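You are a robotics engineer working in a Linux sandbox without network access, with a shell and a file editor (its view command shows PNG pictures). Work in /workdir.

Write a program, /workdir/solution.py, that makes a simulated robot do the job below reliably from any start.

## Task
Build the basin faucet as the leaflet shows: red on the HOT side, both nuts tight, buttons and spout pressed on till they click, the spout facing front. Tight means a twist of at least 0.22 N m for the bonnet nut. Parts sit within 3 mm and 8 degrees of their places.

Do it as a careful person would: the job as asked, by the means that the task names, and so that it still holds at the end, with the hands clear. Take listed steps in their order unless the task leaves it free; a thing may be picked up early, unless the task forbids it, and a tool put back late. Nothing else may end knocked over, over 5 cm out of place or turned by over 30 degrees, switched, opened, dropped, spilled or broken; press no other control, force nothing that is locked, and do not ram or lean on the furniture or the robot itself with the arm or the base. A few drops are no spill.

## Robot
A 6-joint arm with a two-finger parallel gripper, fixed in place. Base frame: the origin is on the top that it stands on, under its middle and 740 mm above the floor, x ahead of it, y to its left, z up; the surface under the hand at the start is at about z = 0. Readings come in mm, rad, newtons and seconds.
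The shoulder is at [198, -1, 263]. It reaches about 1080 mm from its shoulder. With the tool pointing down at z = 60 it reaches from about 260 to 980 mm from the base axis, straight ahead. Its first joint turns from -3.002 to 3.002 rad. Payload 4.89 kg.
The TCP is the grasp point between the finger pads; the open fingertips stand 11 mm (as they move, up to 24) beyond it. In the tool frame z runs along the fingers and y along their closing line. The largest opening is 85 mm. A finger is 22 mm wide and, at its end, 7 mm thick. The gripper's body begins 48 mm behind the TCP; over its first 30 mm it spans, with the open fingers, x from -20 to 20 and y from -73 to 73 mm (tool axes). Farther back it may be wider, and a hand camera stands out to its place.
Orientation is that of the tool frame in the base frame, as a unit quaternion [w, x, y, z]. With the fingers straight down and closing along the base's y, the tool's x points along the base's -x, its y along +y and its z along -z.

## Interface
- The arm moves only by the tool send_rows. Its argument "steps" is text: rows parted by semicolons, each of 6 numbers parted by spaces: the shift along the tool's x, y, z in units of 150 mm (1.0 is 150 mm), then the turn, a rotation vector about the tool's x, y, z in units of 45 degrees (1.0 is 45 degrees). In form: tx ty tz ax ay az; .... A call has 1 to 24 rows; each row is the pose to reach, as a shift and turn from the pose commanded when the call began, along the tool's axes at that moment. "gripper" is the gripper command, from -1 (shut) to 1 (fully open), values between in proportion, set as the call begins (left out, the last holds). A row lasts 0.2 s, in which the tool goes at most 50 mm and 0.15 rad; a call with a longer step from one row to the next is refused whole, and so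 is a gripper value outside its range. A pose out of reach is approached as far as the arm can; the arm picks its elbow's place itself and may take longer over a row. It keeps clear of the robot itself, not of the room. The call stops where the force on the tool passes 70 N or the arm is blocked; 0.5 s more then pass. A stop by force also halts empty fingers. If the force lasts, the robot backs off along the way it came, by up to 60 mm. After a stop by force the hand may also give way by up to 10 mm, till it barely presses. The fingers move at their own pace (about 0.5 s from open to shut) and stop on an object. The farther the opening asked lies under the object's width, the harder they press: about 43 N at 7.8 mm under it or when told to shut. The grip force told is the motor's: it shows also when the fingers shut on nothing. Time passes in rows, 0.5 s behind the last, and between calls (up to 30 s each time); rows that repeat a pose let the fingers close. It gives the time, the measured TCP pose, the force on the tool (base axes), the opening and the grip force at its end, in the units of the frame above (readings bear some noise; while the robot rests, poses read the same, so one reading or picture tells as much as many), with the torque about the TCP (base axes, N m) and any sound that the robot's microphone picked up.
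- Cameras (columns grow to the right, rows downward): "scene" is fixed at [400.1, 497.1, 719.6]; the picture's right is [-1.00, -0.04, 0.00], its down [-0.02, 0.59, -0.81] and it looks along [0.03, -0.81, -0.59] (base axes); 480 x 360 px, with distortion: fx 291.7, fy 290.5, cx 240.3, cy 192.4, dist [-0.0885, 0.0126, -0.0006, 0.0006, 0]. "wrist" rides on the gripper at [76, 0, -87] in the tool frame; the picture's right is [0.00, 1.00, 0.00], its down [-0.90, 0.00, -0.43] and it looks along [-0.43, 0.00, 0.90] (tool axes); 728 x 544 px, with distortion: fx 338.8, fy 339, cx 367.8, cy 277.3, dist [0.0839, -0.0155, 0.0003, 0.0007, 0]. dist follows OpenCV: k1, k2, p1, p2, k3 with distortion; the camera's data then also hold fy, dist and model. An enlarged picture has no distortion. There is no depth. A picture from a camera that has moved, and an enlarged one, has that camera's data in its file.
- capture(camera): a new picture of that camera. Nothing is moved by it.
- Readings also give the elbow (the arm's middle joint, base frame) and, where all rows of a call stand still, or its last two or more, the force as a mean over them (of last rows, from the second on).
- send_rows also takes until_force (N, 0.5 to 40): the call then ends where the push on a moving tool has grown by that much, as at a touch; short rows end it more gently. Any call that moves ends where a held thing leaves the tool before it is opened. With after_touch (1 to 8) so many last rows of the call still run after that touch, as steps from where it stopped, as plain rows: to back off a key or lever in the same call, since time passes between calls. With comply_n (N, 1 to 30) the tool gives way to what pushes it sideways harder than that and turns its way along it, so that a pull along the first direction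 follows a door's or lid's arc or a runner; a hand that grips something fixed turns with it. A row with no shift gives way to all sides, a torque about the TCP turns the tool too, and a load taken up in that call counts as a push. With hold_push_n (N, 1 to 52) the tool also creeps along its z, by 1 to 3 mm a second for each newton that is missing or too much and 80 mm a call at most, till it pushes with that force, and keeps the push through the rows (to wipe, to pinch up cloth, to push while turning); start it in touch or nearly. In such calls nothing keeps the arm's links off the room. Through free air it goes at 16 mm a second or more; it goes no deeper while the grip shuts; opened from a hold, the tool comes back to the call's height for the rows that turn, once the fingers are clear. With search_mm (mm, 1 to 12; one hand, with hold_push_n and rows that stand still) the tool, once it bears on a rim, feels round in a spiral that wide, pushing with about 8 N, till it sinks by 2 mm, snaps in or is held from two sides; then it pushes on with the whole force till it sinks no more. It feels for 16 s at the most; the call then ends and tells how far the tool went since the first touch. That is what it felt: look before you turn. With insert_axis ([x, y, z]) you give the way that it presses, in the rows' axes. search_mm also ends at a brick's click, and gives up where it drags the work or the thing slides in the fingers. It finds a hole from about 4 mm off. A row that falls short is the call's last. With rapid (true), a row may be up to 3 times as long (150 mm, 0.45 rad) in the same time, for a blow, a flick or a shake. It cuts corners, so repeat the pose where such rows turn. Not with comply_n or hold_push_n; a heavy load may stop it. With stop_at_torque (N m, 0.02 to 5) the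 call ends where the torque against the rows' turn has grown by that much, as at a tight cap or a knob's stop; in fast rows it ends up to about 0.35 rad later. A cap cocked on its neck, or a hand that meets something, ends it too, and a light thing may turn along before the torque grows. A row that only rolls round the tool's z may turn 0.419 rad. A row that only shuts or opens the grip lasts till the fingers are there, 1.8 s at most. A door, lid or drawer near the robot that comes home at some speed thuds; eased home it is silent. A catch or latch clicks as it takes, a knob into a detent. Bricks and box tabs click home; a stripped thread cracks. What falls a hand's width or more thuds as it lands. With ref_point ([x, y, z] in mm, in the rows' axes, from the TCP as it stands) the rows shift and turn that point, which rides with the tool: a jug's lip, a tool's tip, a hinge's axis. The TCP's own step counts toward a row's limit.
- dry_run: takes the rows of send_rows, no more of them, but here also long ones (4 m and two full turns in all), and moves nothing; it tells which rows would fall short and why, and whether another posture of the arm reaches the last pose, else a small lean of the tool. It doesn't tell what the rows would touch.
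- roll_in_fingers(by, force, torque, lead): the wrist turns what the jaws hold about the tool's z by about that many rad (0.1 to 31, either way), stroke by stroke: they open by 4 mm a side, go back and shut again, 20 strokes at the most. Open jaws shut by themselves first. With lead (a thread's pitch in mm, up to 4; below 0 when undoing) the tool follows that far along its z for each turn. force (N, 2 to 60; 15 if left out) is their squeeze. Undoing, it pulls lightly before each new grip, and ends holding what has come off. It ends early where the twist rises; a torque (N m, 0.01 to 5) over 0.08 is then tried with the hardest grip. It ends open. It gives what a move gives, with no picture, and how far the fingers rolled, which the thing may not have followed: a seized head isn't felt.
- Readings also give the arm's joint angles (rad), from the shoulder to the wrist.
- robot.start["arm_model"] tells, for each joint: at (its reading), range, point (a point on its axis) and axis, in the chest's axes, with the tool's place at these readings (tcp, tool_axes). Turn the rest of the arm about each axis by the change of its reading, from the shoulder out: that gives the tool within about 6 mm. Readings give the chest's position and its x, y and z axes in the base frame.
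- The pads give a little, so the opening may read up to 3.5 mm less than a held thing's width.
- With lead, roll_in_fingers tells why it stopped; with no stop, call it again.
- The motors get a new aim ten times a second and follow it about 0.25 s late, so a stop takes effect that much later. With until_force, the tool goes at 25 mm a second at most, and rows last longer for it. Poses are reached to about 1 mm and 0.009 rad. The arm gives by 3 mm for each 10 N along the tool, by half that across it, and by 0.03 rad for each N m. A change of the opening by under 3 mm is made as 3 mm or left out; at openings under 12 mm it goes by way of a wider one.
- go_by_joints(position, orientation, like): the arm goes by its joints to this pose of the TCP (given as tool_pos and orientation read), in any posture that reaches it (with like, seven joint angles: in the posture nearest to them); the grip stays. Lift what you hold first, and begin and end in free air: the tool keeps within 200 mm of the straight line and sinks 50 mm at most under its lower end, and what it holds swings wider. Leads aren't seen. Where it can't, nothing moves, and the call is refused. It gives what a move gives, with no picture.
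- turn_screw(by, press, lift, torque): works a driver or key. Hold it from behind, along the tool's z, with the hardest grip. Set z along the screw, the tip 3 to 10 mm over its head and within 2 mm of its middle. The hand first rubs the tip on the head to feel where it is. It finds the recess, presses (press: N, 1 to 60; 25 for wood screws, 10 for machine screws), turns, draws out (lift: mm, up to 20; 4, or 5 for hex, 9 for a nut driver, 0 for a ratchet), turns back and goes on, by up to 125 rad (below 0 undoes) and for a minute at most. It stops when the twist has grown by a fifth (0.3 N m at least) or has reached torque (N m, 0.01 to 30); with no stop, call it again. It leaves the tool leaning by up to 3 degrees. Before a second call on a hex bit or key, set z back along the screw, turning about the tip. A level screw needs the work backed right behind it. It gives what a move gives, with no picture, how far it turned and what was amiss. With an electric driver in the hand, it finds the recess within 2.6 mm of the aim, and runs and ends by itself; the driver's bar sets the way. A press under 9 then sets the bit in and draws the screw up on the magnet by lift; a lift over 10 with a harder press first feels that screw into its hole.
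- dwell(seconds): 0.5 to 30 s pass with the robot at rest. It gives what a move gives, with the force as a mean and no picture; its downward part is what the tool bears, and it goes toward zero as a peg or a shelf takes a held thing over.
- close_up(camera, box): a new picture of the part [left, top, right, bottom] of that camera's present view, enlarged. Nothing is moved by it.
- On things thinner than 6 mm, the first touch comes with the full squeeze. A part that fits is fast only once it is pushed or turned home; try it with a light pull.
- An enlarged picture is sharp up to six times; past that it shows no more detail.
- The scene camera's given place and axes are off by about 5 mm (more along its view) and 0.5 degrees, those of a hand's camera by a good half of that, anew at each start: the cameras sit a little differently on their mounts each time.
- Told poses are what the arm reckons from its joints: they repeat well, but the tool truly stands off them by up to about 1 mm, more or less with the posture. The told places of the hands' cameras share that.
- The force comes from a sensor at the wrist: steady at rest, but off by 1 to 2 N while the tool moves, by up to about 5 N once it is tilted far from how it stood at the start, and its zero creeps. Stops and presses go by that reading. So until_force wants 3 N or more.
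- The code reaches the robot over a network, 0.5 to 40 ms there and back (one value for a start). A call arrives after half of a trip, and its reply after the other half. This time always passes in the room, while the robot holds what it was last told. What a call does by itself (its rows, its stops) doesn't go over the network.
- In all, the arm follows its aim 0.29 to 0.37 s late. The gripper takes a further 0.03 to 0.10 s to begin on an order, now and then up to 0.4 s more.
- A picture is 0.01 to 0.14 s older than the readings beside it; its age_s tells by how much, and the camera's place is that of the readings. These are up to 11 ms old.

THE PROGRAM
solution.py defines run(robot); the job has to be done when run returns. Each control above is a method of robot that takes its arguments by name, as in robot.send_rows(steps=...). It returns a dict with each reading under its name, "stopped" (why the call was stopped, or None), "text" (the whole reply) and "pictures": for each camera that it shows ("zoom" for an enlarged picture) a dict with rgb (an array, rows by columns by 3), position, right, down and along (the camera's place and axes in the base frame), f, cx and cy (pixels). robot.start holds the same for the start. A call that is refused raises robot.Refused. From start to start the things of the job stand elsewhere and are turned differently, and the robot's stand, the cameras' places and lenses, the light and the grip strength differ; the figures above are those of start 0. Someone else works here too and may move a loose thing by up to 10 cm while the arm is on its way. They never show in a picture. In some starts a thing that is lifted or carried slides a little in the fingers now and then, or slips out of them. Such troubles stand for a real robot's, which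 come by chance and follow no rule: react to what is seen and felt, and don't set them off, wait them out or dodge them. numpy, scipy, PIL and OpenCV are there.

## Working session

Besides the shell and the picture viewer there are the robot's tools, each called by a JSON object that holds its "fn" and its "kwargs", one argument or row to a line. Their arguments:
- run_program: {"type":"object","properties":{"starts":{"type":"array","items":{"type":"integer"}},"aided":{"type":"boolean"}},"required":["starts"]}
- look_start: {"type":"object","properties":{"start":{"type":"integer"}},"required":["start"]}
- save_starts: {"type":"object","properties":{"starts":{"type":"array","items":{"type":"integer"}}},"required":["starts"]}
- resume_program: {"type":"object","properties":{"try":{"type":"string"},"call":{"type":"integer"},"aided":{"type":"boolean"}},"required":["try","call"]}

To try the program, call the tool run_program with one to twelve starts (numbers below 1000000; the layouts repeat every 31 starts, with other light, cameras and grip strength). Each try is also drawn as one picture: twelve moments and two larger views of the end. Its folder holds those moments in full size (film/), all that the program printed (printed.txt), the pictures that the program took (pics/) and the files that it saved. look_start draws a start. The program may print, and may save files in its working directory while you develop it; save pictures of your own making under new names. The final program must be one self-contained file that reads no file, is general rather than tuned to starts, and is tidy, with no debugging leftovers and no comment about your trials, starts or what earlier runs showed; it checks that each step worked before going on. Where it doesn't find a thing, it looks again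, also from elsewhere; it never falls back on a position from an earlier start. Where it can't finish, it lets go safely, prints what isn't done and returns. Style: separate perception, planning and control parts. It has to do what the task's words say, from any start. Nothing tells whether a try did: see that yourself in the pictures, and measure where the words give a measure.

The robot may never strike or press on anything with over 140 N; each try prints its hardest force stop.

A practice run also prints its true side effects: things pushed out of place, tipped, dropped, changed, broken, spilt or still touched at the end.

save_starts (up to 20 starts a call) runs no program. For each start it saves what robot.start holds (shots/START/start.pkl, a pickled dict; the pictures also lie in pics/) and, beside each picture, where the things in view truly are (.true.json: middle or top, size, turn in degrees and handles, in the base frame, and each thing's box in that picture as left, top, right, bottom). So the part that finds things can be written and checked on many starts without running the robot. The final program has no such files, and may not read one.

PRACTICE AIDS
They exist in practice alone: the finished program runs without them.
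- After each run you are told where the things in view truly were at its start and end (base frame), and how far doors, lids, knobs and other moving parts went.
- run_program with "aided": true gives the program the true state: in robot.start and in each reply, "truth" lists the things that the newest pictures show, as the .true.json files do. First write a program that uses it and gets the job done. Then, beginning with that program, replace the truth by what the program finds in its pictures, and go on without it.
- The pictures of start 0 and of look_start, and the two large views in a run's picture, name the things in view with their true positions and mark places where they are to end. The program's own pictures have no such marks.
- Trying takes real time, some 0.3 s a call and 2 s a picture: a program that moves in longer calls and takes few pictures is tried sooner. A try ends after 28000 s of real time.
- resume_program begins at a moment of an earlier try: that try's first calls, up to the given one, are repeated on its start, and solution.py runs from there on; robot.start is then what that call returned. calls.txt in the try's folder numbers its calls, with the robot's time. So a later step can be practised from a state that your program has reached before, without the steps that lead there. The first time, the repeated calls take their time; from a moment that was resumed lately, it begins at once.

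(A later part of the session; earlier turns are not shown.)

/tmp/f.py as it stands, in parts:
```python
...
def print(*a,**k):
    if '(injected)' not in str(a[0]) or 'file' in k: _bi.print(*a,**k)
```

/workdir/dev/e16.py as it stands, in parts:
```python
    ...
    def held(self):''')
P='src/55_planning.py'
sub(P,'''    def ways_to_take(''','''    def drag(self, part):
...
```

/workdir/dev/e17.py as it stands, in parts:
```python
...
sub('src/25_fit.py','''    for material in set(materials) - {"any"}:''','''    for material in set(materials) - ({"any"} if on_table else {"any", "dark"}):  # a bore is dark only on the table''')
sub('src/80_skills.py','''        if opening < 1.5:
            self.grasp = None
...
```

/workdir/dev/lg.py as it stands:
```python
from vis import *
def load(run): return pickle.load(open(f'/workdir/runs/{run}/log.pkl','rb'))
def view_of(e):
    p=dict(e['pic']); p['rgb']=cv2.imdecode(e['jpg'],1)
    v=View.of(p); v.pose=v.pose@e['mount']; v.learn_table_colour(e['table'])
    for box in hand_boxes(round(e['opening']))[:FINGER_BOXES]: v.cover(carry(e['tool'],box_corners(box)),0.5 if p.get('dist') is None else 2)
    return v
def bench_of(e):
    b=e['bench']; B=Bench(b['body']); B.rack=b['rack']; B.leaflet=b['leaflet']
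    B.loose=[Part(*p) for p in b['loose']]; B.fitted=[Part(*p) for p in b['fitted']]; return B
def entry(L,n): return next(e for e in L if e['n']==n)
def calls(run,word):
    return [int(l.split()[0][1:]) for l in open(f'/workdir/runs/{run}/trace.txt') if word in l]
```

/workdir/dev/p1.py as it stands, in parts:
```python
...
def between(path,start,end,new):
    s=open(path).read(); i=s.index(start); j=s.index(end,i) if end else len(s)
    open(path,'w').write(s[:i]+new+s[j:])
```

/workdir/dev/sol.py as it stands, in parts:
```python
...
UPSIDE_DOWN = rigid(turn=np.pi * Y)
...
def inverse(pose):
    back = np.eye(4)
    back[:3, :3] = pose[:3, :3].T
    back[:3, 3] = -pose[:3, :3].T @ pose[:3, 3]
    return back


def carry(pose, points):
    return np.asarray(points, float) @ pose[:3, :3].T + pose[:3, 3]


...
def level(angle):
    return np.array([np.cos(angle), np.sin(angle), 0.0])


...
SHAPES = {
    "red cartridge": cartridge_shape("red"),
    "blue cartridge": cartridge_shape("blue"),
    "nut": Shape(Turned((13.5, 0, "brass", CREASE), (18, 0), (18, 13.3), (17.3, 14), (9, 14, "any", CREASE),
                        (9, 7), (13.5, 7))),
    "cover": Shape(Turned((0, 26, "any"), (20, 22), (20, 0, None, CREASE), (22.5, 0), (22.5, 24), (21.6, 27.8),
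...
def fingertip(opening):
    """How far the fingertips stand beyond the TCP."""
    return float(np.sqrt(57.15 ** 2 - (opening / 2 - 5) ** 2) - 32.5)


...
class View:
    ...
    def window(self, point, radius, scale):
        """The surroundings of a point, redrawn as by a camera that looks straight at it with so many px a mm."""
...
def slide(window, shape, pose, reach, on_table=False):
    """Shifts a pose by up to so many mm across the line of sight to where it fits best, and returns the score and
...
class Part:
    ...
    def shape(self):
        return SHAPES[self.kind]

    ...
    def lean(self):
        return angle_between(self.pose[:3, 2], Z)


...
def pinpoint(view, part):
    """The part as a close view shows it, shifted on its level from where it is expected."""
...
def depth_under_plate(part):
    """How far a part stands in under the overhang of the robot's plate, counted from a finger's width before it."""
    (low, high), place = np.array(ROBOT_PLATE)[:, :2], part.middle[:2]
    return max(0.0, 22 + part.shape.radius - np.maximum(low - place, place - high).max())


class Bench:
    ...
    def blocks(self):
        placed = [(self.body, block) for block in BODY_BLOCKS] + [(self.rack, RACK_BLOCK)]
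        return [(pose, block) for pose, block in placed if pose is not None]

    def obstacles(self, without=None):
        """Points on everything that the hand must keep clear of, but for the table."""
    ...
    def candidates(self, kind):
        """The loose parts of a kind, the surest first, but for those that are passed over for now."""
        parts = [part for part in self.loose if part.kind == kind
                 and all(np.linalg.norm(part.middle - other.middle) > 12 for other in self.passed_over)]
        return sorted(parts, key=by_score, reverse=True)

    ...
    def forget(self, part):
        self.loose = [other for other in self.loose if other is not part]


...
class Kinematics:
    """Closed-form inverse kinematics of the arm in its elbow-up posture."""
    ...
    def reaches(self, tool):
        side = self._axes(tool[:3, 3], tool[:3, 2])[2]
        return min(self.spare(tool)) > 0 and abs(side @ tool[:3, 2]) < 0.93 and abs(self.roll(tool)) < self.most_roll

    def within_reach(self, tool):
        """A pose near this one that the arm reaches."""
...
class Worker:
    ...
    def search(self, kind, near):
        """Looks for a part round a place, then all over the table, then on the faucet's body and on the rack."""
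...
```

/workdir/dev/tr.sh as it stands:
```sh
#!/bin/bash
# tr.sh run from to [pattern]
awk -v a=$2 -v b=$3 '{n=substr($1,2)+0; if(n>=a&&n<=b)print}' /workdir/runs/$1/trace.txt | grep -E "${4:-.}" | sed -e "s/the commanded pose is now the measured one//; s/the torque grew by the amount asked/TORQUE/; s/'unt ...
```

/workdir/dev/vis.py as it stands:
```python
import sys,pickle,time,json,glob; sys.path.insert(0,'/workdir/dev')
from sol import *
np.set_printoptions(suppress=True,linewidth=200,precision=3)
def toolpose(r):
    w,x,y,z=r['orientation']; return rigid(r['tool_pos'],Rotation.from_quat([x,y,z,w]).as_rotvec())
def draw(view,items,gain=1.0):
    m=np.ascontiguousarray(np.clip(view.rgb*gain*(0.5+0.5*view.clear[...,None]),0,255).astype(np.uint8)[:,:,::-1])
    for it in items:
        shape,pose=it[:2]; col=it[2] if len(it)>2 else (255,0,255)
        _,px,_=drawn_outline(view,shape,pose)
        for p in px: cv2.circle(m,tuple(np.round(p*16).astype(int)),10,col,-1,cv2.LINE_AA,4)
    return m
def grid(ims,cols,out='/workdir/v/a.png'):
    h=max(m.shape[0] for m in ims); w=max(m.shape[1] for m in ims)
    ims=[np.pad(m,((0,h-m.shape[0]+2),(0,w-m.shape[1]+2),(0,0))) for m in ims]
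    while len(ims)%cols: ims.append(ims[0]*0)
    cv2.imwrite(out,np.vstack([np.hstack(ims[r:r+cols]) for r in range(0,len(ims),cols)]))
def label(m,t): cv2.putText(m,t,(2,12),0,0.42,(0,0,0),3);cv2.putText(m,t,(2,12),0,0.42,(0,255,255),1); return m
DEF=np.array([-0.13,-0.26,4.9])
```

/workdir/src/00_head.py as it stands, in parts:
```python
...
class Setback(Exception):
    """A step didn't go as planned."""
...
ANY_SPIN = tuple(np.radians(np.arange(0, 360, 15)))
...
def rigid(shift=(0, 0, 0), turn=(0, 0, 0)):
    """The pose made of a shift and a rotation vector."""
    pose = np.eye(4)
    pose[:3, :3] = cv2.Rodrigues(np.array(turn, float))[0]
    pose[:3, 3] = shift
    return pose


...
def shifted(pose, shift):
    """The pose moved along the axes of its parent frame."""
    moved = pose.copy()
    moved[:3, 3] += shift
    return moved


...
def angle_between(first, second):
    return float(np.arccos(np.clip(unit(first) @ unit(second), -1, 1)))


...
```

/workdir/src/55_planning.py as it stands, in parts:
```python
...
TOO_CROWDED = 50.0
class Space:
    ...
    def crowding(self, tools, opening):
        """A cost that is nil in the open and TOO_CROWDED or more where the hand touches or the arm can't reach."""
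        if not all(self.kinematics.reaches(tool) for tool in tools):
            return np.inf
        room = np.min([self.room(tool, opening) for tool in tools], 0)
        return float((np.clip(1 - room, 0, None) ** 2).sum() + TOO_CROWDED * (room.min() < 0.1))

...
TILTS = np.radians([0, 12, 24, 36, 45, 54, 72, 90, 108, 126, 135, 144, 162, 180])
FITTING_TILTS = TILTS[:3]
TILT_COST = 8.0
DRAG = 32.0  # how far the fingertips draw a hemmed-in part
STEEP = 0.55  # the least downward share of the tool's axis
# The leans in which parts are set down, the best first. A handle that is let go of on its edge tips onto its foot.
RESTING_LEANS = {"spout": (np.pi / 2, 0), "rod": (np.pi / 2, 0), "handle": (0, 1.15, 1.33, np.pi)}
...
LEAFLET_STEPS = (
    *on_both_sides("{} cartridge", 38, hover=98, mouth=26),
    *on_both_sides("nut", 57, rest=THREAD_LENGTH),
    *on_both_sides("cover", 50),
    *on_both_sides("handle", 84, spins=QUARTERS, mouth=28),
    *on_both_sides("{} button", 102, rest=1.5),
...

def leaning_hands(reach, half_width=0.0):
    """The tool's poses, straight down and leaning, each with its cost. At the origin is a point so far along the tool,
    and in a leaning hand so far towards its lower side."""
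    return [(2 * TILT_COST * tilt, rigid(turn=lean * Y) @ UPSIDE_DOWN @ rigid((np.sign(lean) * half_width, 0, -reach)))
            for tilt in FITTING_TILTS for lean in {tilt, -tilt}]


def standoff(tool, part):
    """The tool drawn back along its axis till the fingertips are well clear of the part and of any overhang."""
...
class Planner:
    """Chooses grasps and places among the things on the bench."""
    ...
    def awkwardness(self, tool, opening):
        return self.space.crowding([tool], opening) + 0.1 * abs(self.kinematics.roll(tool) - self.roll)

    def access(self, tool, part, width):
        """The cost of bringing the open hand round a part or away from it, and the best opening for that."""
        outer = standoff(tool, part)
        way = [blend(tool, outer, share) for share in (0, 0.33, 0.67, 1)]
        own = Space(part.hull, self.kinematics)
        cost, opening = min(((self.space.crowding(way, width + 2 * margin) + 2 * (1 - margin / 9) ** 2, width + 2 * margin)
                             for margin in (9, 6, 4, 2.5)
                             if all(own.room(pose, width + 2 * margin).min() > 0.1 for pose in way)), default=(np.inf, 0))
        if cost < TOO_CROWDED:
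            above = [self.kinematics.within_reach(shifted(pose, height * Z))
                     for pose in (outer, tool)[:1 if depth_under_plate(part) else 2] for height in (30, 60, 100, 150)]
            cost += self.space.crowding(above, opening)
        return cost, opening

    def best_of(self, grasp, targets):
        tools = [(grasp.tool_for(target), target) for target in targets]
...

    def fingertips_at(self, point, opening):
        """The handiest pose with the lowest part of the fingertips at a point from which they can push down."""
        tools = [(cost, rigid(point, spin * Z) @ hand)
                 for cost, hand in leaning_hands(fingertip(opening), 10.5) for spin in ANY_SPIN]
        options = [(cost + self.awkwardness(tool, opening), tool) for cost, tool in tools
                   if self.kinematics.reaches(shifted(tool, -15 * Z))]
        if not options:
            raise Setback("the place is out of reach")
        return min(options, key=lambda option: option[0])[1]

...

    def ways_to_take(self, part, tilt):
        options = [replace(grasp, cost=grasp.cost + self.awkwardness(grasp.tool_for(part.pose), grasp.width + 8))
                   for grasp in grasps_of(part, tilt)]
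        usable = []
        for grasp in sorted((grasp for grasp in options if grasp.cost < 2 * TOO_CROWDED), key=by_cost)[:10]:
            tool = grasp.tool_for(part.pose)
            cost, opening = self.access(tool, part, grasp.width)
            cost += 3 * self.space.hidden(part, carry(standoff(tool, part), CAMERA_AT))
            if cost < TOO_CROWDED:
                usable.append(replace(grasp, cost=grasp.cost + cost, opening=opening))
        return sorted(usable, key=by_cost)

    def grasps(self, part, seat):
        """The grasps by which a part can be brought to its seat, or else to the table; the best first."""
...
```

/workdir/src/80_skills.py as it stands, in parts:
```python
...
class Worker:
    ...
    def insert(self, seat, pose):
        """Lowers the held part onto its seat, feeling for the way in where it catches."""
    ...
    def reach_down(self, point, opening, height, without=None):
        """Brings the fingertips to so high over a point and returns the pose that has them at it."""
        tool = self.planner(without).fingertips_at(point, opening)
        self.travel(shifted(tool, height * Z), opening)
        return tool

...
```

View /workdir/v/a.png

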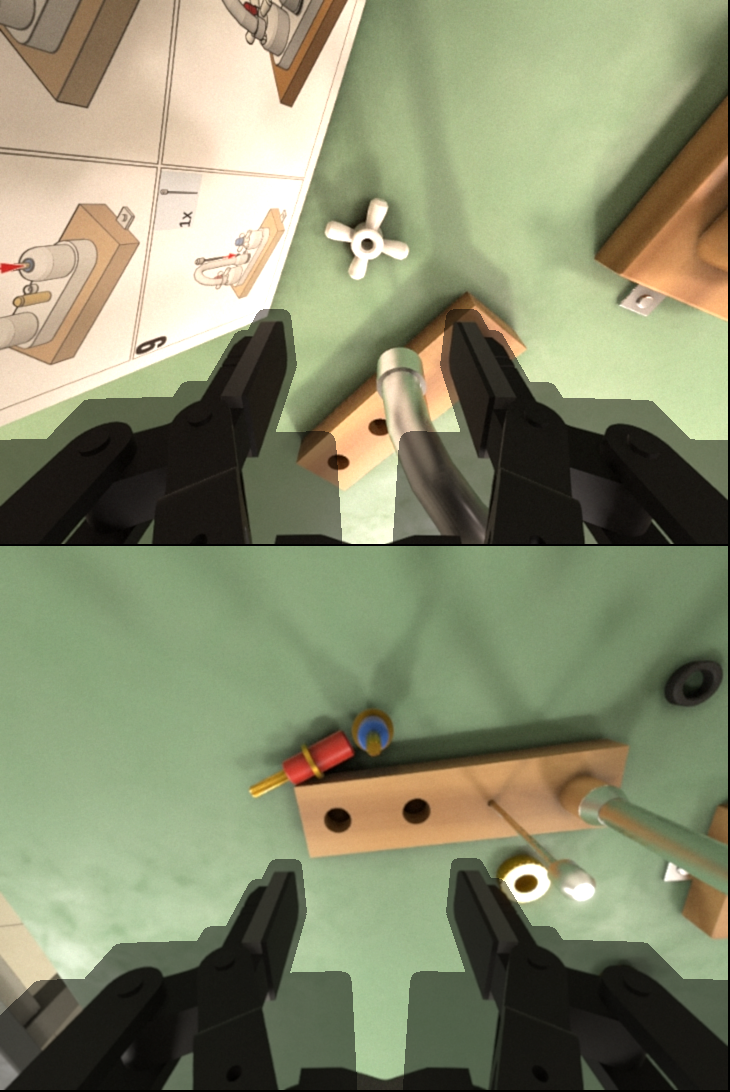

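```bash
cd /workdir; cat > dev/e18.py <<'E'
import sys; sys.path.insert(0,'dev'); from p1 import *
P='src/55_planning.py'
sub(P,'''def leaning_hands(reach, half_width=0.0):''','''def leaning_hands(reach, half_width=0.0, tilts=FITTING_TILTS):''')
sub(P,'''            for tilt in FITTING_TILTS for lean in {tilt, -tilt}]


def standoff''','''            for tilt in tilts for lean in {tilt, -tilt}]


def standoff''')
sub(P,'''        if cost < TOO_CROWDED:
            above = [self.kinematics.within_reach(shifted(pose, height * Z))
                     for pose in (outer, tool)[:1 if depth_under_plate(part) else 2] for height in (30, 60, 100, 150)]
            cost += self.space.crowding(above, opening)
        return cost, opening
''','''        if cost < TOO_CROWDED:
            cost += self.space.crowding(self.above(outer) + ([] if depth_under_plate(part) else self.above(tool)), opening)
        return cost, opening

    def above(self, tool):
        return [self.kinematics.within_reach(shifted(tool, height * Z)) for height in (30, 60, 100, 150)]
''')
between(P,'''    def fingertips_at(self''','''    def ways_to_take''','''    def fingertips_at(self, point, opening, tilts=FITTING_TILTS):
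        """The poses with the lowest part of the fingertips at a point from which they can push down, the handiest first."""
        tools = [(cost, rigid(point, spin * Z) @ hand)
                 for cost, hand in leaning_hands(fingertip(opening), 10.5, tilts) for spin in ANY_SPIN]
        options = [(cost + self.awkwardness(tool, opening), tool) for cost, tool in tools
                   if self.kinematics.reaches(shifted(tool, -15 * Z))]
        if not options:
            raise Setback("the place is out of reach")
        return [tool for _, tool in sorted(options, key=lambda option: option[0])]

    def drag(self, part):
        """A pose with the shut fingertips on top of a part, and a level way from there that leads into the open."""
        points, hull, shoulder = self.space.points, part.hull, self.kinematics.shoulder
        others = KDTree(points[points[:, 2] < 200, :2])

        def freedom(way):
            too_far = max(0.0, np.linalg.norm((part.middle + DRAG * way - shoulder)[:2]) - EASY_REACH)
            return sum(others.query((hull + reach * way)[:, :2])[0].min() for reach in (5, 15, 30, 45)) - too_far

        top = hull[hull[:, 2] > hull[:, 2].max() - 1].mean(0)
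        tools = self.fingertips_at(top, 0, TILTS[:6])[:30]
        for way, tool in product(sorted(map(level, ANY_SPIN), key=freedom, reverse=True)[:8], tools):
            stroke = [shifted(tool, reach * way) for reach in np.linspace(-3, DRAG - 3, 3)]
            clear = (self.space.crowding(poses(), 0) < TOO_CROWDED
                     for poses in (stroke.copy, partial(self.above, stroke[0]), partial(self.above, stroke[-1])))
            if all(clear):
                return stroke[0], way
        raise Setback(f"there is no room to get at the {part.kind}")

''')
sub(P,'''DRAG = 32.0  # how far the fingertips draw a hemmed-in part
''','''DRAG = 32.0  # how far the fingertips draw a hemmed-in part
EASY_REACH = 900.0
''')
sub('src/80_skills.py','''fingertips_at(point, opening)
''','''fingertips_at(point, opening)[0]
''')
E
python3 dev/e18.py; dev/mk.sh; cd dev; cat > t27.py <<'E'
from lg import *
def solve(b,kin,tool,part,seat):
    out=[]
    for k in range(5):
        P=Planner(b,kin,tool,part); gs=P.grasps(part,seat)
        if gs: return out+[f'grasp t{np.degrees(np.pi-gs[0].load.lean):.0f} c{gs[0].cost:.0f}']
        t0=time.time()
        try: t,way=P.drag(part)
        except Setback as e: return out+['STUCK']
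        out.append(f'drag{(b.body[:3,:3].T@way)[:2].round(1)} lean{np.degrees(angle_between(t[:3,2],-Z)):.0f} {time.time()-t0:.1f}s'); part.pose=shifted(part.pose,DRAG*way)
    return out+['STUCK']
if __name__=='__main__':
  for run,n,kind,step in (('039_start133',764,'handle',7),('039_start126',67,'red cartridge',0)):
    L=load(run); e=[e for e in L if e['n']<=n][-1]; b=bench_of(e)
    kin=Kinematics(pickle.load(open(f"/workdir/shots/{int(run.split('start')[1])}/start.pkl",'rb')))
    print(solve(b,kin,e['tool'],b.candidates(kind)[0],LEAFLET_STEPS[step]))
E
python3 t27.py; grep -h '^ *\[.*bench ' ../runs/031*/trace.txt | head -0; sed -n 1,60p ../src/00_head.py
```

```text
['drag[1. 0.] lean36 0.4s', 'grasp t24 c6']
['drag[-0.7  0.7] lean24 0.2s', 'STUCK']
"""Builds the basin faucet as its leaflet shows. Lengths are in mm, angles in rad, forces in N."""
from dataclasses import dataclass, replace
from functools import cache, cached_property, partial
from itertools import product, takewhile

import cv2
import numpy as np
from scipy.optimize import minimize
from scipy.spatial import KDTree
from scipy.spatial.distance import cdist
from scipy.spatial.transform import Rotation


class Setback(Exception):
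    """A step didn't go as planned."""


# =====================================================================================================================
# Geometry: poses are 4 x 4 matrices
# =====================================================================================================================

X, Y, Z = np.eye(3)
ANY_SPIN = tuple(np.radians(np.arange(0, 360, 15)))
QUARTERS = tuple(np.radians([0, 90, 180, 270]))


def rigid(shift=(0, 0, 0), turn=(0, 0, 0)):
    """The pose made of a shift and a rotation vector."""
    pose = np.eye(4)
    pose[:3, :3] = cv2.Rodrigues(np.array(turn, float))[0]
    pose[:3, 3] = shift
    return pose


UPSIDE_DOWN = rigid(turn=np.pi * Y)


def frame(x_axis, z_axis, origin=(0, 0, 0)):
    """The pose with this z axis and an x axis as near as can be to the given one."""
    z = unit(z_axis)
    y = unit(np.cross(z, x_axis))
    pose = np.eye(4)
    pose[:3] = np.column_stack([np.cross(y, z), y, z, origin])
    return pose


def inverse(pose):
    back = np.eye(4)
    back[:3, :3] = pose[:3, :3].T
    back[:3, 3] = -pose[:3, :3].T @ pose[:3, 3]
    return back


def carry(pose, points):
    return np.asarray(points, float) @ pose[:3, :3].T + pose[:3, 3]


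def shifted(pose, shift):
    """The pose moved along the axes of its parent frame."""
    moved = pose.copy()
```

```bash
cd /workdir/dev; cat > t28.py <<'E'
from t27 import *
import random
rng=np.random.default_rng(int(sys.argv[1]))
runs=[r.split('/')[-1] for r in sorted(glob.glob('/workdir/runs/031*')+glob.glob('/workdir/runs/035*')+glob.glob('/workdir/runs/039_start1[23]*'))]
runs=runs[int(sys.argv[1])::2]
tot=0; stat={}
for run in runs:
    L=load(run); e=[e for e in L if e['bench'] and e['bench']['leaflet'] is not None and len(e['bench']['loose'])>=12][0]; del L
    kin=Kinematics(pickle.load(open(f"/workdir/shots/{int(run.split('start')[1])%31}/start.pkl",'rb')))
    for trial in range(14):
        b=bench_of(e); step=rng.integers(11)
        for s in LEAFLET_STEPS[:step]:
            c=b.candidates(s.kind)
            if c: b.forget(c[0])
            b.fitted.append(Part(s.kind,s.poses(b.body)[0]))
        seat=LEAFLET_STEPS[step]; c=b.candidates(seat.kind)
        if not c: continue
        part=c[0]; obst=b.obstacles(part); tree=KDTree(obst[obst[:,2]<60,:2]); p0=part.pose
        for _ in range(50):
            part.pose=shifted(p0,rng.uniform(50,100)*level(rng.uniform(0,6.3)))
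            inside=any((np.abs(carry(inverse(pose),part.middle)[:2])<np.array(bl[1])[:2]).all() for pose,bl in b.blocks())
            if tree.query(part.hull[:,:2])[0].min()>4 and not inside: break
        at=carry(inverse(b.body),part.middle)[:2].round(); r=np.hypot(*(part.middle-kin.shoulder)[:2])
        out=solve(b,kin,e['tool'],part,seat); tot+=1
        if len(out)>1 or 'STUCK' in out: print(run,seat.kind,at,round(r),out,flush=True)
print('total',tot)
E
(timeout 570 python3 t28.py 0 > /tmp/m0.txt &  timeout 570 python3 t28.py 1 > /tmp/m1.txt; wait); cat /tmp/m0.txt /tmp/m1.txt
```

```text
031_start62 seal [-239.  118.] 821 ['STUCK']
039_start126 seal [-207.  153.] 810 ['STUCK']
total 139
031_start87 blue cartridge [-212.  300.] 628 ['STUCK']
031_start90 handle [218. -39.] 179 ['drag[-0.7  0.7] lean36 0.2s', 'grasp t24 c6']
035_start98 handle [153. 390.] 691 ['drag[ 1.  -0.3] lean36 0.3s', 'grasp t12 c5']
total 138
```

```bash
cd /workdir; W=150 dev/tr.sh 039_start98 0 2000 'SETBACK|INJECT|build_in|calib|reading_off'
```

```text
[15 27s] calib 0.116 [ 0.96 -2.39 2.14] [-0.76 1.77 3.65] [ 449.19 -260.16 0.05] [ 1.27 2.18 3136.25]
[15 27s] reading_offset -> [-0.44 -0.08 0. ] 
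[36 80s] INJECT drop [-51.8 0.2 98.2]
[38 83s] SETBACK (injected)
[128 252s] build_in red cartridge on the HOT side -> None (40.2s)
[141 273s] INJECT drop [-77.3 20.2 130.6]
[143 275s] SETBACK (injected)
[194 371s] build_in blue cartridge on the COLD side -> None (22.0s)
[207 389s] INJECT drop [-52.3 0. 144.7]
[209 391s] SETBACK (injected)
[287 521s] build_in nut on the HOT side -> None (9.5s)
[309 579s] SETBACK the nut stuck 5 mm above its seat
[338 650s] SETBACK the nut stuck 5 mm above its seat
[367 712s] SETBACK the nut stuck 5 mm above its seat
[558 997s] build_in nut on the COLD side -> None (33.2s)
[571 1016s] INJECT drop [50.9 58.2 84.3]
[573 1018s] SETBACK (injected)
[603 1078s] build_in cover on the HOT side -> None (10.4s)
[616 1107s] SETBACK there was no room to take the cover
[697 1266s] INJECT drop [ 51.9 -0.3 145.4]
[699 1269s] SETBACK (injected)
[772 1414s] build_in cover on the COLD side -> None (65.8s)
[785 1432s] INJECT drop [-52. 0.2 145. ]
[787 1435s] SETBACK (injected)
[815 1510s] build_in handle on the HOT side -> None (33.6s)
[830 1531s] INJECT drop [ 52. 0.3 144.9]
[832 1534s] SETBACK (injected)
[861 1604s] build_in handle on the COLD side -> None (34.2s)
[874 1620s] INJECT drop [-26.5 10.4 138.8]
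[876 1622s] SETBACK (injected)
[917 1690s] build_in red button on the HOT side -> None (13.5s)
[930 1706s] INJECT drop [40.7 75.9 77.4]
[932 1709s] SETBACK (injected)
[965 1805s] SETBACK the blue button stuck 8 mm above its seat
[1002 1888s] SETBACK the blue button isn't down on its seat
[1043 1990s] SETBACK the blue button isn't down on its seat
[1078 2039s] build_in blue button on the COLD side -> None (22.4s)
[1096 2067s] INJECT drop [-53.1 7. 154.3]
[1098 2070s] SETBACK (injected)
[1141 2144s] build_in spout seal -> None (9.3s)
```

```bash
cd /workdir; W=200 dev/tr.sh 039_start98 287 342 | grep -v 'bench' | cut -c1-200; W=200 dev/tr.sh 039_start98 367 560 'SETB|bring|inspect|grasps|truth.*nut.*\(5[0-9]'
```

```text
[287 521s] truth [('tridge', (-53.7, -0.3), 38.0, 0, 93.0), ('et nut', (-52.8, -0.4), 57.0, 0, 177.0)]
[287 521s] part_on_axis -> nut@[-51.7 -0.8 57.5] lean0.1 q0.65 
[287 521s] inspect nut on the HOT side -> nut@[-51.7 -0.8 57.5] lean0.1 q0.65 
[287 521s] build_in nut on the HOT side -> None (9.5s)
[289 524s] truth [('et nut', (-260.6, -36.5), 0.0, 180, 180.0)]
[289 524s] odd [('et nut', (-260.6, -36.5), [0.0, 14.0], 180, 180.0)]
[290 524s] truth [('et nut', (-260.6, -36.5), 0.0, 180, 180.0)]
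[290 524s] pinpoint -> nut@[-259.6 -37.1 0.2] lean0.0 q0.72 
[290 524s] grasps nut@[-259.6 -37.1 0.2] lean0.0 q0.60 nut on the COLD side -> [Grasp(c1.4 o54 w36 fit1 tilt0 [ 0. 0. 25.15]), Grasp(c1.4 o54 w36 fit1 tilt0 [ 0. -0. 25.15]), Grasp(c1.4 o54 w36 fit1 t
[293 527s] truth [('et nut', (-260.6, -36.5), 0.0, 180, 180.0)]
[293 527s] pinpoint -> nut@[-259.5 -37.3 0.2] lean0.0 q0.67 
[294 528s] send 2 [-259.6 -36.9 63.5] j6 -1.573 F [-0.4, 0.4, 0.1] Mz -0.01 w 54.0 g 0.0 
[295 530s] send 9 {uf: 6} [-259.9 -36.9 25.1] j6 -1.573 F [-0.1, 0.3, 0.3] Mz -0.01 w 54.0 g 0.1 
[296 532s] send 1 {g: -1.0} [-259.8 -36.9 25.2] j6 -1.573 F [-0.5, 0.5, 1.0] Mz -0.01 w 35.9 g 37.8 
[297 532s] truth [('et nut', (-260.6, -36.5), 0.0, 180, 180.0)]
[297 532s] fit_in_hand -> nut@[-259.5 -37.5 0.2] lean0.0 q0.60 
[297 532s] fit_slipped -> nut@[-259.1 -37. 1. ] lean0.8 q0.59 
[297 532s] check_load 3.50 -> True 
[300 539s] truth [('tridge', (51.3, 0.2), 38.0, 0, 48.0), ('et nut', (51.3, -0.7), 145.0, 180, 149.0)]
[300 539s] fit_in_hand -> nut@[ 51.7 -1.4 145. ] lean0.2 q0.53 
[300 539s] fit_slipped -> nut@[ 52.4 -1. 146.2] lean1.3 q0.58 
[300 539s] check_load -> True 
[301 541s] send 2 [ 51.7 0. 169.7] j6 -1.484 F [0.3, 0.4, -0.6] Mz -0.01 w 35.9 g 38.0 
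[301 541s] bring nut on the COLD side -> Placing(c0.3 o54 seat1 [52. -0. 61.5]) 
[302 546s] send 23 {uf: 5} [52. 0.5 92. ] j6 -1.485 F [-0.7, 0.3, 0.8] Mz 0.0 w 35.9 g 38.1 stopped in row 22: touch
[303 547s] send 4 {uf: 7} [52. 0.5 92. ] j6 -1.485 F [-0.4, 0.2, 1.0] Mz -0.01 w 35.9 g 37.9 stopped in row 3: touch
[304 564s] send 3 {'hold_push_n': 12, 'search_mm': 2} [53.2 0. 91.9] j6 -1.464 F [2.0, -2.8, 7.8] Mz 0.01 w 35.9 g 37.6 the tool went since the first touch: [-1.0, 0.4, 0.0]
[305 565s] send 4 {uf: 12} [53.2 0.1 91.7] j6 -1.48 F [0.2, -0.4, 0.7] Mz -0.01 w 35.9 g 37.3 stopped in row 3: touch
[306 572s] send 3 {'hold_push_n': 12, 'search_mm': 3} [50.8 -0.7 91.9] j6 -1.471 F [-0.4, -0.6, 1.0] Mz -0.02 w 35.9 g 37.9 the tool went since the first touch: [2.6, 0.2, 0.1] | stopped in row 3: it 
[307 573s] send 4 {uf: 12} [50.9 -0.7 91.8] j6 -1.471 F [-0.3, -0.4, 0.9] Mz -0.03 w 35.9 g 37.7 stopped in row 3: touch
[308 578s] send 3 {'hold_push_n': 12, 'search_mm': 4} [53.1 0.7 91.9] j6 -1.491 F [0.5, 0.4, 0.6] Mz 0.0 w 35.9 g 38.0 the tool went since the first touch: [-2.3, -1.3, 0.2] | stopped in row 3: it san
[309 579s] send 4 {uf: 12} [53. 0.7 91.7] j6 -1.489 F [-0.2, 0.6, 0.7] Mz 0.0 w 35.9 g 37.6 stopped in row 3: touch
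[309 579s] SETBACK the nut stuck 5 mm above its seat
[311 581s] truth [('tridge', (51.3, 0.2), 38.0, 0, 64.0), ('et nut', (52.3, 0.3), 107.0, 180, 149.0)]
[311 581s] fit_in_hand -> nut@[ 52.9 0.1 106.6] lean0.2 q0.54 
[311 581s] fit_slipped -> nut@[ 53.7 0.6 107.9] lean1.2 q0.60 
[311 581s] check_load -> True 
[313 588s] send 2 [ -79.5 -199.5 55.4] j6 -1.459 F [0.0, 0.4, -0.1] Mz -0.01 w 35.9 g 37.8 
[313 588s] bring nut on the COLD side -> Placing(c11.7 o54 seat0 [ -80. -200. 0.]) 
[314 591s] send 15 {uf: 4} [ -80.2 -199.8 25.2] j6 -1.457 F [0.0, 0.3, 1.1] Mz -0.01 w 35.9 g 37.7 stopped in row 10: touch
[315 592s] send 1 {g: 0.27} [ -80.1 -199.9 25.1] j6 -1.457 F [-0.2, 0.1, 0.4] Mz -0.01 w 54.0 g 0.0 
[316 593s] set_down Placing(c11.7 o54 seat0 [ -80. -200. 0.]) -> None 
[318 594s] truth [('et nut', (-80.7, -199.6), 0.0, 180, 180.0)]
[318 594s] odd [('et nut', (-80.7, -199.6), [0.0, 14.0], 180, 180.0)]
[319 594s] truth [('et nut', (-80.7, -199.6), 0.0, 180, 180.0)]
[319 594s] pinpoint -> nut@[ -79.8 -199.9 0.3] lean0.0 q0.71 
[319 594s] grasps nut@[ -79.8 -199.9 0.3] lean0.0 q0.62 nut on the COLD side -> [Grasp(c1.3 o54 w36 fit1 tilt0 [ 0. 0. 25.15]), Grasp(c1.4 o54 w36 fit1 tilt0 [ 0. -0. 25.15]), Grasp(c1.4 o54 w36 fit1 
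[322 597s] truth [('et nut', (-80.7, -199.6), 0.0, 180, 180.0)]
[322 597s] pinpoint -> nut@[ -80. -200.1 0.3] lean0.0 q0.66 
[323 598s] send 2 [ -80.2 -199.7 63.7] j6 -1.457 F [-0.4, 0.5, 0.4] Mz 0.01 w 54.0 g 0.1 
[324 601s] send 9 {uf: 6} [ -80.1 -199.7 25.5] j6 -1.457 F [-0.1, 0.5, 0.2] Mz -0.02 w 54.0 g 0.2 
[325 603s] send 1 {g: -1.0} [ -80. -199.7 25.5] j6 -1.463 F [-0.3, 0.3, 0.1] Mz -0.01 w 35.9 g 37.4 
[326 603s] truth [('et nut', (-80.7, -199.6), 0.0, 180, 179.0)]
[326 603s] fit_in_hand -> nut@[ -80.2 -200.4 0.3] lean0.0 q0.57 
[326 603s] fit_slipped -> nut@[ -79.8 -199.9 1.3] lean0.4 q0.63 
[326 603s] check_load 3.50 -> True 
[329 608s] truth [('tridge', (51.3, 0.2), 38.0, 0, 64.0), ('et nut', (51.3, 0.3), 144.0, 180, 149.0)]
[329 608s] fit_in_hand -> nut@[ 52. -0.2 144.3] lean0.1 q0.53 
[329 608s] fit_slipped -> nut@[ 52.7 0.1 145.5] lean0.6 q0.59 
[329 608s] check_load -> True 
[330 610s] send 2 [ 52.5 1.3 169.4] j6 -1.501 F [0.0, 0.3, -0.6] Mz 0.0 w 35.9 g 37.9 
[330 610s] bring nut on the COLD side -> Placing(c0.3 o54 seat1 [52. -0. 61.5]) 
[331 615s] send 23 {uf: 5} [52.2 1.1 92. ] j6 -1.499 F [0.1, 0.4, 0.8] Mz 0.0 w 35.9 g 37.6 stopped in row 22: touch
[332 616s] send 4 {uf: 7} [52.2 1.1 92. ] j6 -1.499 F [0.1, 0.1, 1.0] Mz 0.0 w 35.9 g 37.1 stopped in row 3: touch
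[333 623s] send 3 {'hold_push_n': 12, 'search_mm': 2} [51.9 -1.8 92. ] j6 -1.482 F [0.1, -0.2, 1.1] Mz -0.01 w 35.9 g 37.1 the tool went since the first touch: [0.3, 3.0, 0.1] | stopped in row 3: it s
[334 624s] send 4 {uf: 12} [51.9 -1.8 91.9] j6 -1.482 F [-0.2, -0.3, 0.9] Mz 0.0 w 35.9 g 37.6 stopped in row 4: touch
[335 630s] send 3 {'hold_push_n': 12, 'search_mm': 3} [54. -0.3 92.2] j6 -1.499 F [1.4, -0.2, 0.9] Mz -0.02 w 35.9 g 37.3 the tool went since the first touch: [-2.2, -1.6, 0.2] | stopped in row 3: it 
[336 631s] send 4 {uf: 12} [53.8 -0.3 91.9] j6 -1.499 F [1.1, 0.0, 0.6] Mz -0.01 w 35.9 g 37.2 stopped in row 3: touch
[337 648s] send 3 {'hold_push_n': 12, 'search_mm': 4} [51.1 0.5 91.5] j6 -1.457 F [-1.7, 1.8, 5.2] Mz 0.01 w 35.9 g 38.2 the tool went since the first touch: [2.7, -0.7, -0.3]
[338 650s] send 4 {uf: 12} [51.2 0.5 91.5] j6 -1.456 F [-0.7, 1.4, 0.7] Mz 0.0 w 35.9 g 37.9 stopped in row 3: touch
[338 650s] SETBACK the nut stuck 5 mm above its seat
[340 651s] truth [('tridge', (51.2, 1.2), 38.0, 0, 70.0), ('et nut', (51.3, 1.3), 106.0, 180, 148.0)]
[340 651s] fit_in_hand -> nut@[ 51.2 0.5 105.9] lean1.9 q0.47 
[340 651s] fit_slipped -> nut@[ 52.3 1.2 108.4] lean2.5 q0.59 
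[340 651s] check_load -> True 
[342 658s] send 2 [ -80.4 -198. 55.7] j6 -1.461 F [-0.3, 0.2, -0.1] Mz 0.0 w 35.9 g 37.5 
[342 658s] bring nut on the COLD side -> Placing(c11.6 o54 seat0 [ -80. -200. 0.]) 
[367 712s] SETBACK the nut stuck 5 mm above its seat
[369 714s] truth [('tridge', (51.3, 0.2), 38.0, 0, 76.0), ('et nut', (52.3, 1.3), 107.0, 180, 149.0)]
[371 721s] bring nut on the COLD side -> Placing(c11.4 o54 seat0 [ -80. -200. 0.]) 
[381 736s] grasps nut@[ -79.5 -198.6 14.4] lean177.6 q0.67 nut on the COLD side -> [Grasp(c46.7 o54 w36 fit0 tilt126 [-0.34 -0. 16.67]), Grasp(c46.7 o54 w36 fit0 tilt126 [-0.34 0. 16.25]), Grasp(c46.8
[391 757s] bring nut on the COLD side -> Placing(c25.8 o54 seat0 [ -80. -200. 17.9]) 
[401 774s] grasps nut@[ -81. -199.3 18. ] lean90.4 q0.65 nut on the COLD side -> [Grasp(c17.1 o54 w36 fit0 tilt36 [ 4.11 -0. 23.81]), Grasp(c17.5 o54 w36 fit0 tilt36 [-1.89 0. 23.81]), Grasp(c18.6 o54
[411 795s] bring nut on the COLD side -> Placing(c11.9 o54 seat0 [ -80. -200. 4.8]) 
[417 803s] grasps nut@[ -80.9 -199.8 0.3] lean0.0 q0.83 nut on the COLD side -> [Grasp(c1.3 o54 w36 fit1 tilt0 [ 0. 0. 25.15]), Grasp(c1.4 o54 w36 fit1 tilt0 [ 0. 0. 25.15]), Grasp(c1.4 o54 w36 fit1 t
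[427 818s] truth [('tridge', (51.3, 0.2), 38.0, 0, 76.0), ('et nut', (52.3, 0.3), 145.0, 0, -30.0)]
[428 820s] bring nut on the COLD side -> Placing(c0.3 o54 seat1 [52. -0. 61.5]) 
[432 828s] truth [('tridge', (51.3, 0.2), 38.0, 0, 76.0), ('et nut', (51.2, 0.2), 62.0, 0, -30.0)]
[432 828s] inspect nut on the COLD side -> nut@[52.1 0. 62.5] lean0.2 q0.63 
[558 997s] truth [('tridge', (51.3, 0.2), 38.0, 0, 76.0), ('et nut', (51.2, 0.2), 57.0, 0, -29.0)]
[558 997s] inspect nut on the COLD side -> nut@[52.2 -0.1 58.2] lean0.1 q0.66 
```

```bash
cd /workdir; W=200 dev/tr.sh 039_start98 932 1080 'SETB|bring|inspect|truth.*button|odd|pinpoint|fit_free|search_mm|heard' | cut -c1-200 | awk 'NR<=70'
```

```text
[932 1709s] SETBACK (injected)
[941 1723s] inspect blue button on the COLD side 30 -> None 
[946 1729s] pinpoint -> blue button@[ 19.5 193.5 -0.3] lean0.0 q0.81 
[949 1734s] pinpoint -> blue button@[ 19.6 196.9 -0.3] lean0.0 q0.68 
[953 1739s] truth [('button', (20.2, 195.0), 0.0, 180, 82.0)]
[956 1744s] truth [('tridge', (51.3, 0.2), 38.0, 0, 76.0), ('et nut', (51.2, 0.2), 57.0, 0, -29.0), ('button', (53.3, -1.7), 144.0, 180, 96.0)]
[957 1746s] bring blue button on the COLD side -> Placing(c0.3 o36 seat1 [ 52. 0. 103.5]) 
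[960 1767s] send 3 {'hold_push_n': 12, 'search_mm': 2} [ 48.7 -0.1 139.6] j6 -0.152 F [-3.9, 1.4, 9.4] Mz -0.01 w 17.6 g 37.4 the tool went since the first touch: [1.7, 1.4, 0.0]
[962 1785s] send 3 {'hold_push_n': 12, 'search_mm': 3} [ 48.4 3. 139.7] j6 -0.161 F [-0.1, 2.0, 9.0] Mz -0.02 w 17.6 g 38.1 the tool went since the first touch: [0.3, -3.0, 0.0]
[964 1804s] send 3 {'hold_push_n': 12, 'search_mm': 4} [ 48.9 2.5 139.8] j6 -0.166 F [-3.8, -0.1, 9.2] Mz 0.0 w 17.6 g 38.0 the tool went since the first touch: [0.4, 0.5, 0.0]
[965 1805s] SETBACK the blue button stuck 8 mm above its seat
[967 1807s] truth [('tridge', (51.3, 0.2), 38.0, 0, 76.0), ('et nut', (51.2, 0.2), 57.0, 0, -29.0), ('button', (51.3, -0.7), 152.0, 180, 95.0)]
[969 1813s] bring blue button on the COLD side -> Placing(c11.1 o36 seat0 [ -40. -200. 0.]) 
[975 1819s] pinpoint -> blue button@[ -39.3 -200.8 0.3] lean0.0 q0.82 
[978 1822s] pinpoint -> blue button@[ -40. -200.4 0.3] lean0.0 q0.66 
[982 1827s] truth [('button', (-38.7, -201.4), 0.0, 180, 126.0)]
[985 1832s] truth [('tridge', (51.3, 0.2), 38.0, 0, 76.0), ('et nut', (51.2, 0.2), 57.0, 0, -29.0), ('button', (53.3, -0.7), 144.0, 179, 96.0)]
[986 1834s] bring blue button on the COLD side -> Placing(c0.3 o36 seat1 [ 52. 0. 103.5]) 
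[989 1855s] send 3 {'hold_push_n': 12, 'search_mm': 2} [ 52.7 0.4 139.3] j6 -0.173 F [-2.1, -2.1, 8.7] Mz -0.01 w 17.6 g 37.6 the tool went since the first touch: [-1.2, 1.1, 0.0]
[991 1869s] send 3 {'hold_push_n': 12, 'search_mm': 3} [ 56.7 -8.8 129.1] j6 -0.185 F [-1.0, 0.4, 2.8] Mz -0.02 w 17.6 g 37.7 the tool went since the first touch: [-3.9, 8.0, -10.1] | stopped in row 3
[1002 1888s] inspect blue button on the COLD side -> None 
[1002 1888s] SETBACK the blue button isn't down on its seat
[1010 1901s] inspect blue button on the COLD side 30 -> None 
[1012 1903s] odd [('button', (214.8, -107.0), [0.0, 15.0], 180, 77.0)]
[1014 1906s] truth [('button', (214.8, -107.0), 0.0, 180, 77.0)]
[1014 1906s] odd [('button', (214.8, -107.0), [0.0, 15.0], 180, 77.0)]
[1015 1906s] truth [('button', (214.8, -107.0), 0.0, 180, 77.0)]
[1015 1906s] pinpoint -> blue button@[ 216.9 -106.3 -0.1] lean0.0 q0.80 
[1018 1912s] truth [('button', (214.8, -107.0), 0.0, 180, 77.0)]
[1018 1912s] pinpoint -> blue button@[ 218.3 -108.2 -0.1] lean0.0 q0.75 
[1022 1917s] truth [('button', (215.8, -106.0), 0.0, 180, 76.0)]
[1025 1923s] truth [('tridge', (51.3, 0.2), 38.0, 0, 76.0), ('et nut', (51.2, 0.2), 57.0, 0, -29.0), ('button', (49.3, 1.3), 145.0, 180, 76.0)]
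[1026 1924s] bring blue button on the COLD side -> Placing(c0.3 o36 seat1 [ 52. 0. 103.5]) 
[1029 1945s] send 3 {'hold_push_n': 12, 'search_mm': 2} [ 41. 4.1 139.4] j6 2.775 F [-5.0, -0.8, 9.3] Mz -0.02 w 17.6 g 37.8 the tool went since the first touch: [0.9, 1.7, 0.0]
[1031 1961s] send 3 {'hold_push_n': 12, 'search_mm': 3} [ 38.7 -4. 136.4] j6 2.836 F [0.3, -1.2, 9.9] Mz -0.01 w 17.2 g 37.6 the tool went since the first touch: [1.6, 8.1, -2.1]
[1033 1975s] send 3 {'hold_push_n': 12, 'search_mm': 4} [ 32.5 -11.5 127.9] j6 2.908 F [-1.8, 0.1, 2.0] Mz -0.06 w 17.2 g 37.5 the tool went since the first touch: [7.0, 7.3, -8.4] | stopped in row 3:
[1035 1978s] send 1 {g: -0.15} [ 32.2 -12.5 126.5] j6 2.908 F [0.2, 2.3, -0.4] Mz -0.07 w 36.8 g 0.0 heard: thud
[1043 1990s] inspect blue button on the COLD side -> None 
[1043 1990s] SETBACK the blue button isn't down on its seat
[1051 2004s] inspect blue button on the COLD side 30 -> None 
[1057 2013s] truth [('button', (-27.0, -150.3), 0.0, 0, -105.0)]
[1058 2013s] truth [('button', (-27.0, -150.3), 0.0, 0, -105.0)]
[1058 2013s] pinpoint -> blue button@[ -26. -150.5 0.2] lean0.0 q1.00 
[1061 2016s] truth [('button', (-27.0, -150.3), 0.0, 0, -105.0)]
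[1061 2016s] pinpoint -> blue button@[ -26.1 -150.8 0.2] lean0.0 q0.99 
[1065 2021s] truth [('button', (-27.0, -150.3), 0.0, 0, -105.0)]
[1068 2026s] truth [('tridge', (51.3, 0.2), 38.0, 0, 76.0), ('et nut', (51.2, 0.2), 57.0, 0, -29.0), ('button', (52.3, 0.3), 145.0, 0, -120.0)]
[1069 2027s] bring blue button on the COLD side -> Placing(c0.4 o36 seat1 [ 52. 0. 103.5]) 
[1073 2033s] truth [('tridge', (51.3, 0.2), 38.0, 0, 76.0), ('et nut', (51.2, 0.2), 57.0, 0, -29.0), ('button', (52.3, 0.3), 104.0, 0, -120.0)]
[1073 2033s] inspect blue button on the COLD side -> blue button@[ 52.4 0.1 104. ] lean0.0 q0.91 
[1076 2037s] send 7 {uf: 12} [ 52.2 1. 140.7] j6 -0.188 F [-0.7, 0.4, 2.1] Mz -0.02 w 0.0 g 30.4 heard: snap | stopped in row 7: touch
[1078 2039s] truth [('tridge', (51.3, 0.2), 38.0, 0, 76.0), ('et nut', (51.2, 0.2), 57.0, 0, -29.0), ('button', (51.3, 0.3), 102.0, 0, -120.0)]
[1078 2039s] inspect blue button on the COLD side -> blue button@[ 52.3 0.3 102.9] lean0.0 q0.92 
```

```bash
cd /workdir/dev; cat > t29.py <<'E'
from lg import *
import re
runs=[r.split('/')[-1] for r in sorted(glob.glob('/workdir/runs/031*')+glob.glob('/workdir/runs/035*')+glob.glob('/workdir/runs/039*'))][int(sys.argv[1])::2]
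for run in runs:
    L=load(run); T=open(f'/workdir/runs/{run}/trace.txt').read().split('\n')
    for l in T:
        m=re.search(r'^\[(\d+) .*pinpoint +-> (nut|cover|\w+ button)@\[(.*)\] lean(\S+) q(\S+)',l)
        if not m or 5<float(m[4])<175: continue
        e=entry(L,int(m[1])); body=e['bench']['body']; at=carry(body,np.array(m[3].split(),float)); kind=m[2]; top=SHAPES[kind].top
        floor=at[2]-(top if float(m[4])>90 else 0)
        tr=[t for t in (e['truth'] or []) if kind.split()[-1] in t['name'] and np.hypot(*(np.array(t['centre'])-at)[:2])<12]
        v=view_of(e); up=rigid((*at[:2],floor)); down=up@rigid(top*Z)@UPSIDE_DOWN
        sc=[]
        for p in (up,down):
            s=pinpoint(v,Part(kind,p)); sc+=[s.score,slide(v.window(s.middle,s.shape.radius+10,2.5),s.shape,s.pose,1)[0]]
        print(run,m[1],kind.split()[-1],'truth',tr[0]['tilt'] if tr else -1,'took',m[4],'h %.0f'%e['tool'][2,3],'%.2f %.2f | %.2f %.2f'%tuple(sc),flush=True)
E
(timeout 570 python3 t29.py 0 > /tmp/m0.txt &  timeout 570 python3 t29.py 1 > /tmp/m1.txt; wait); cat /tmp/m0.txt /tmp/m1.txt > /tmp/m.txt; python3 - <<'E'
import numpy as np,collections
d=collections.defaultdict(list)
for l in open('/tmp/m.txt'):
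    w=l.split(); t=float(w[4]); 
    d[w[2],'up' if 0<=t<10 else 'down' if t>170 else '?',float(w[8])>110].append((float(w[9])-float(w[12]),float(w[10])-float(w[13]),w[0],w[1],w[6]))
for k in sorted(d):
    a=np.array([x[:2] for x in d[k]]); print(k,len(a),'edge',np.percentile(a[:,0],[0,5,50,95,100]).round(2),'like',np.percentile(a[:,1],[0,5,50,95,100]).round(2),'took',collections.Counter(x[4] for x in d[k]).most_common(2))
E
```

```text
('button', '?', False) 4 edge [-0.21 -0.2  -0.12 -0.01  0.  ] like [0.   0.   0.02 0.04 0.04] took [('0.0', 4)]
('button', '?', True) 3 edge [-0.11 -0.11 -0.11 -0.07 -0.06] like [0.   0.   0.01 0.02 0.02] took [('0.0', 3)]
('button', 'down', False) 2 edge [-0.09 -0.08 -0.02  0.03  0.04] like [0.03 0.03 0.05 0.08 0.08] took [('0.0', 2)]
('button', 'down', True) 2 edge [-0.09 -0.09 -0.05 -0.01 -0.01] like [-0.01 -0.01  0.01  0.03  0.03] took [('0.0', 2)]
('button', 'up', False) 53 edge [0.25 0.29 0.39 0.53 0.55] like [0.22 0.22 0.26 0.29 0.29] took [('0.0', 53)]
('button', 'up', True) 78 edge [0.17 0.22 0.4  0.45 0.45] like [0.21 0.21 0.24 0.26 0.29] took [('0.0', 78)]
('cover', '?', False) 7 edge [-0.28 -0.27 -0.18  0.34  0.51] like [-0.42 -0.41 -0.36  0.09  0.17] took [('0.0', 2), ('179.1', 2)]
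('cover', '?', True) 9 edge [-0.25 -0.24 -0.14  0.36  0.52] like [-0.5  -0.49 -0.4   0.05  0.16] took [('180.0', 5), ('0.0', 4)]
('cover', 'down', False) 10 edge [-0.29 -0.28 -0.24 -0.13 -0.09] like [-0.53 -0.53 -0.41 -0.29 -0.24] took [('179.1', 3), ('179.0', 3)]
('cover', 'down', True) 10 edge [-0.24 -0.23 -0.16 -0.09 -0.09] like [-0.55 -0.55 -0.47 -0.41 -0.4 ] took [('180.0', 10)]
('cover', 'up', False) 74 edge [0.22 0.36 0.49 0.55 0.59] like [0.07 0.14 0.19 0.29 0.34] took [('0.0', 74)]
('cover', 'up', True) 83 edge [0.24 0.31 0.45 0.52 0.53] like [0.07 0.12 0.18 0.26 0.29] took [('0.0', 83)]
('nut', '?', False) 1 edge [-0.02 -0.02 -0.02 -0.02 -0.02] like [0. 0. 0. 0. 0.] took [('0.0', 1)]
('nut', '?', True) 1 edge [0. 0. 0. 0. 0.] like [0. 0. 0. 0. 0.] took [('0.0', 1)]
('nut', 'down', False) 6 edge [-0.13 -0.12 -0.07 -0.04 -0.03] like [-0.21 -0.19 -0.14 -0.13 -0.13] took [('0.0', 3), ('177.9', 1)]
('nut', 'down', True) 6 edge [-0.02 -0.01  0.03  0.06  0.06] like [-0.14 -0.14 -0.13 -0.11 -0.11] took [('180.0', 3), ('0.0', 3)]
('nut', 'up', False) 53 edge [0.26 0.28 0.35 0.38 0.4 ] like [0.21 0.28 0.36 0.38 0.39] took [('0.0', 53)]
('nut', 'up', True) 57 edge [0.   0.22 0.35 0.38 0.39] like [0.   0.27 0.37 0.38 0.38] took [('0.0', 57)]
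```

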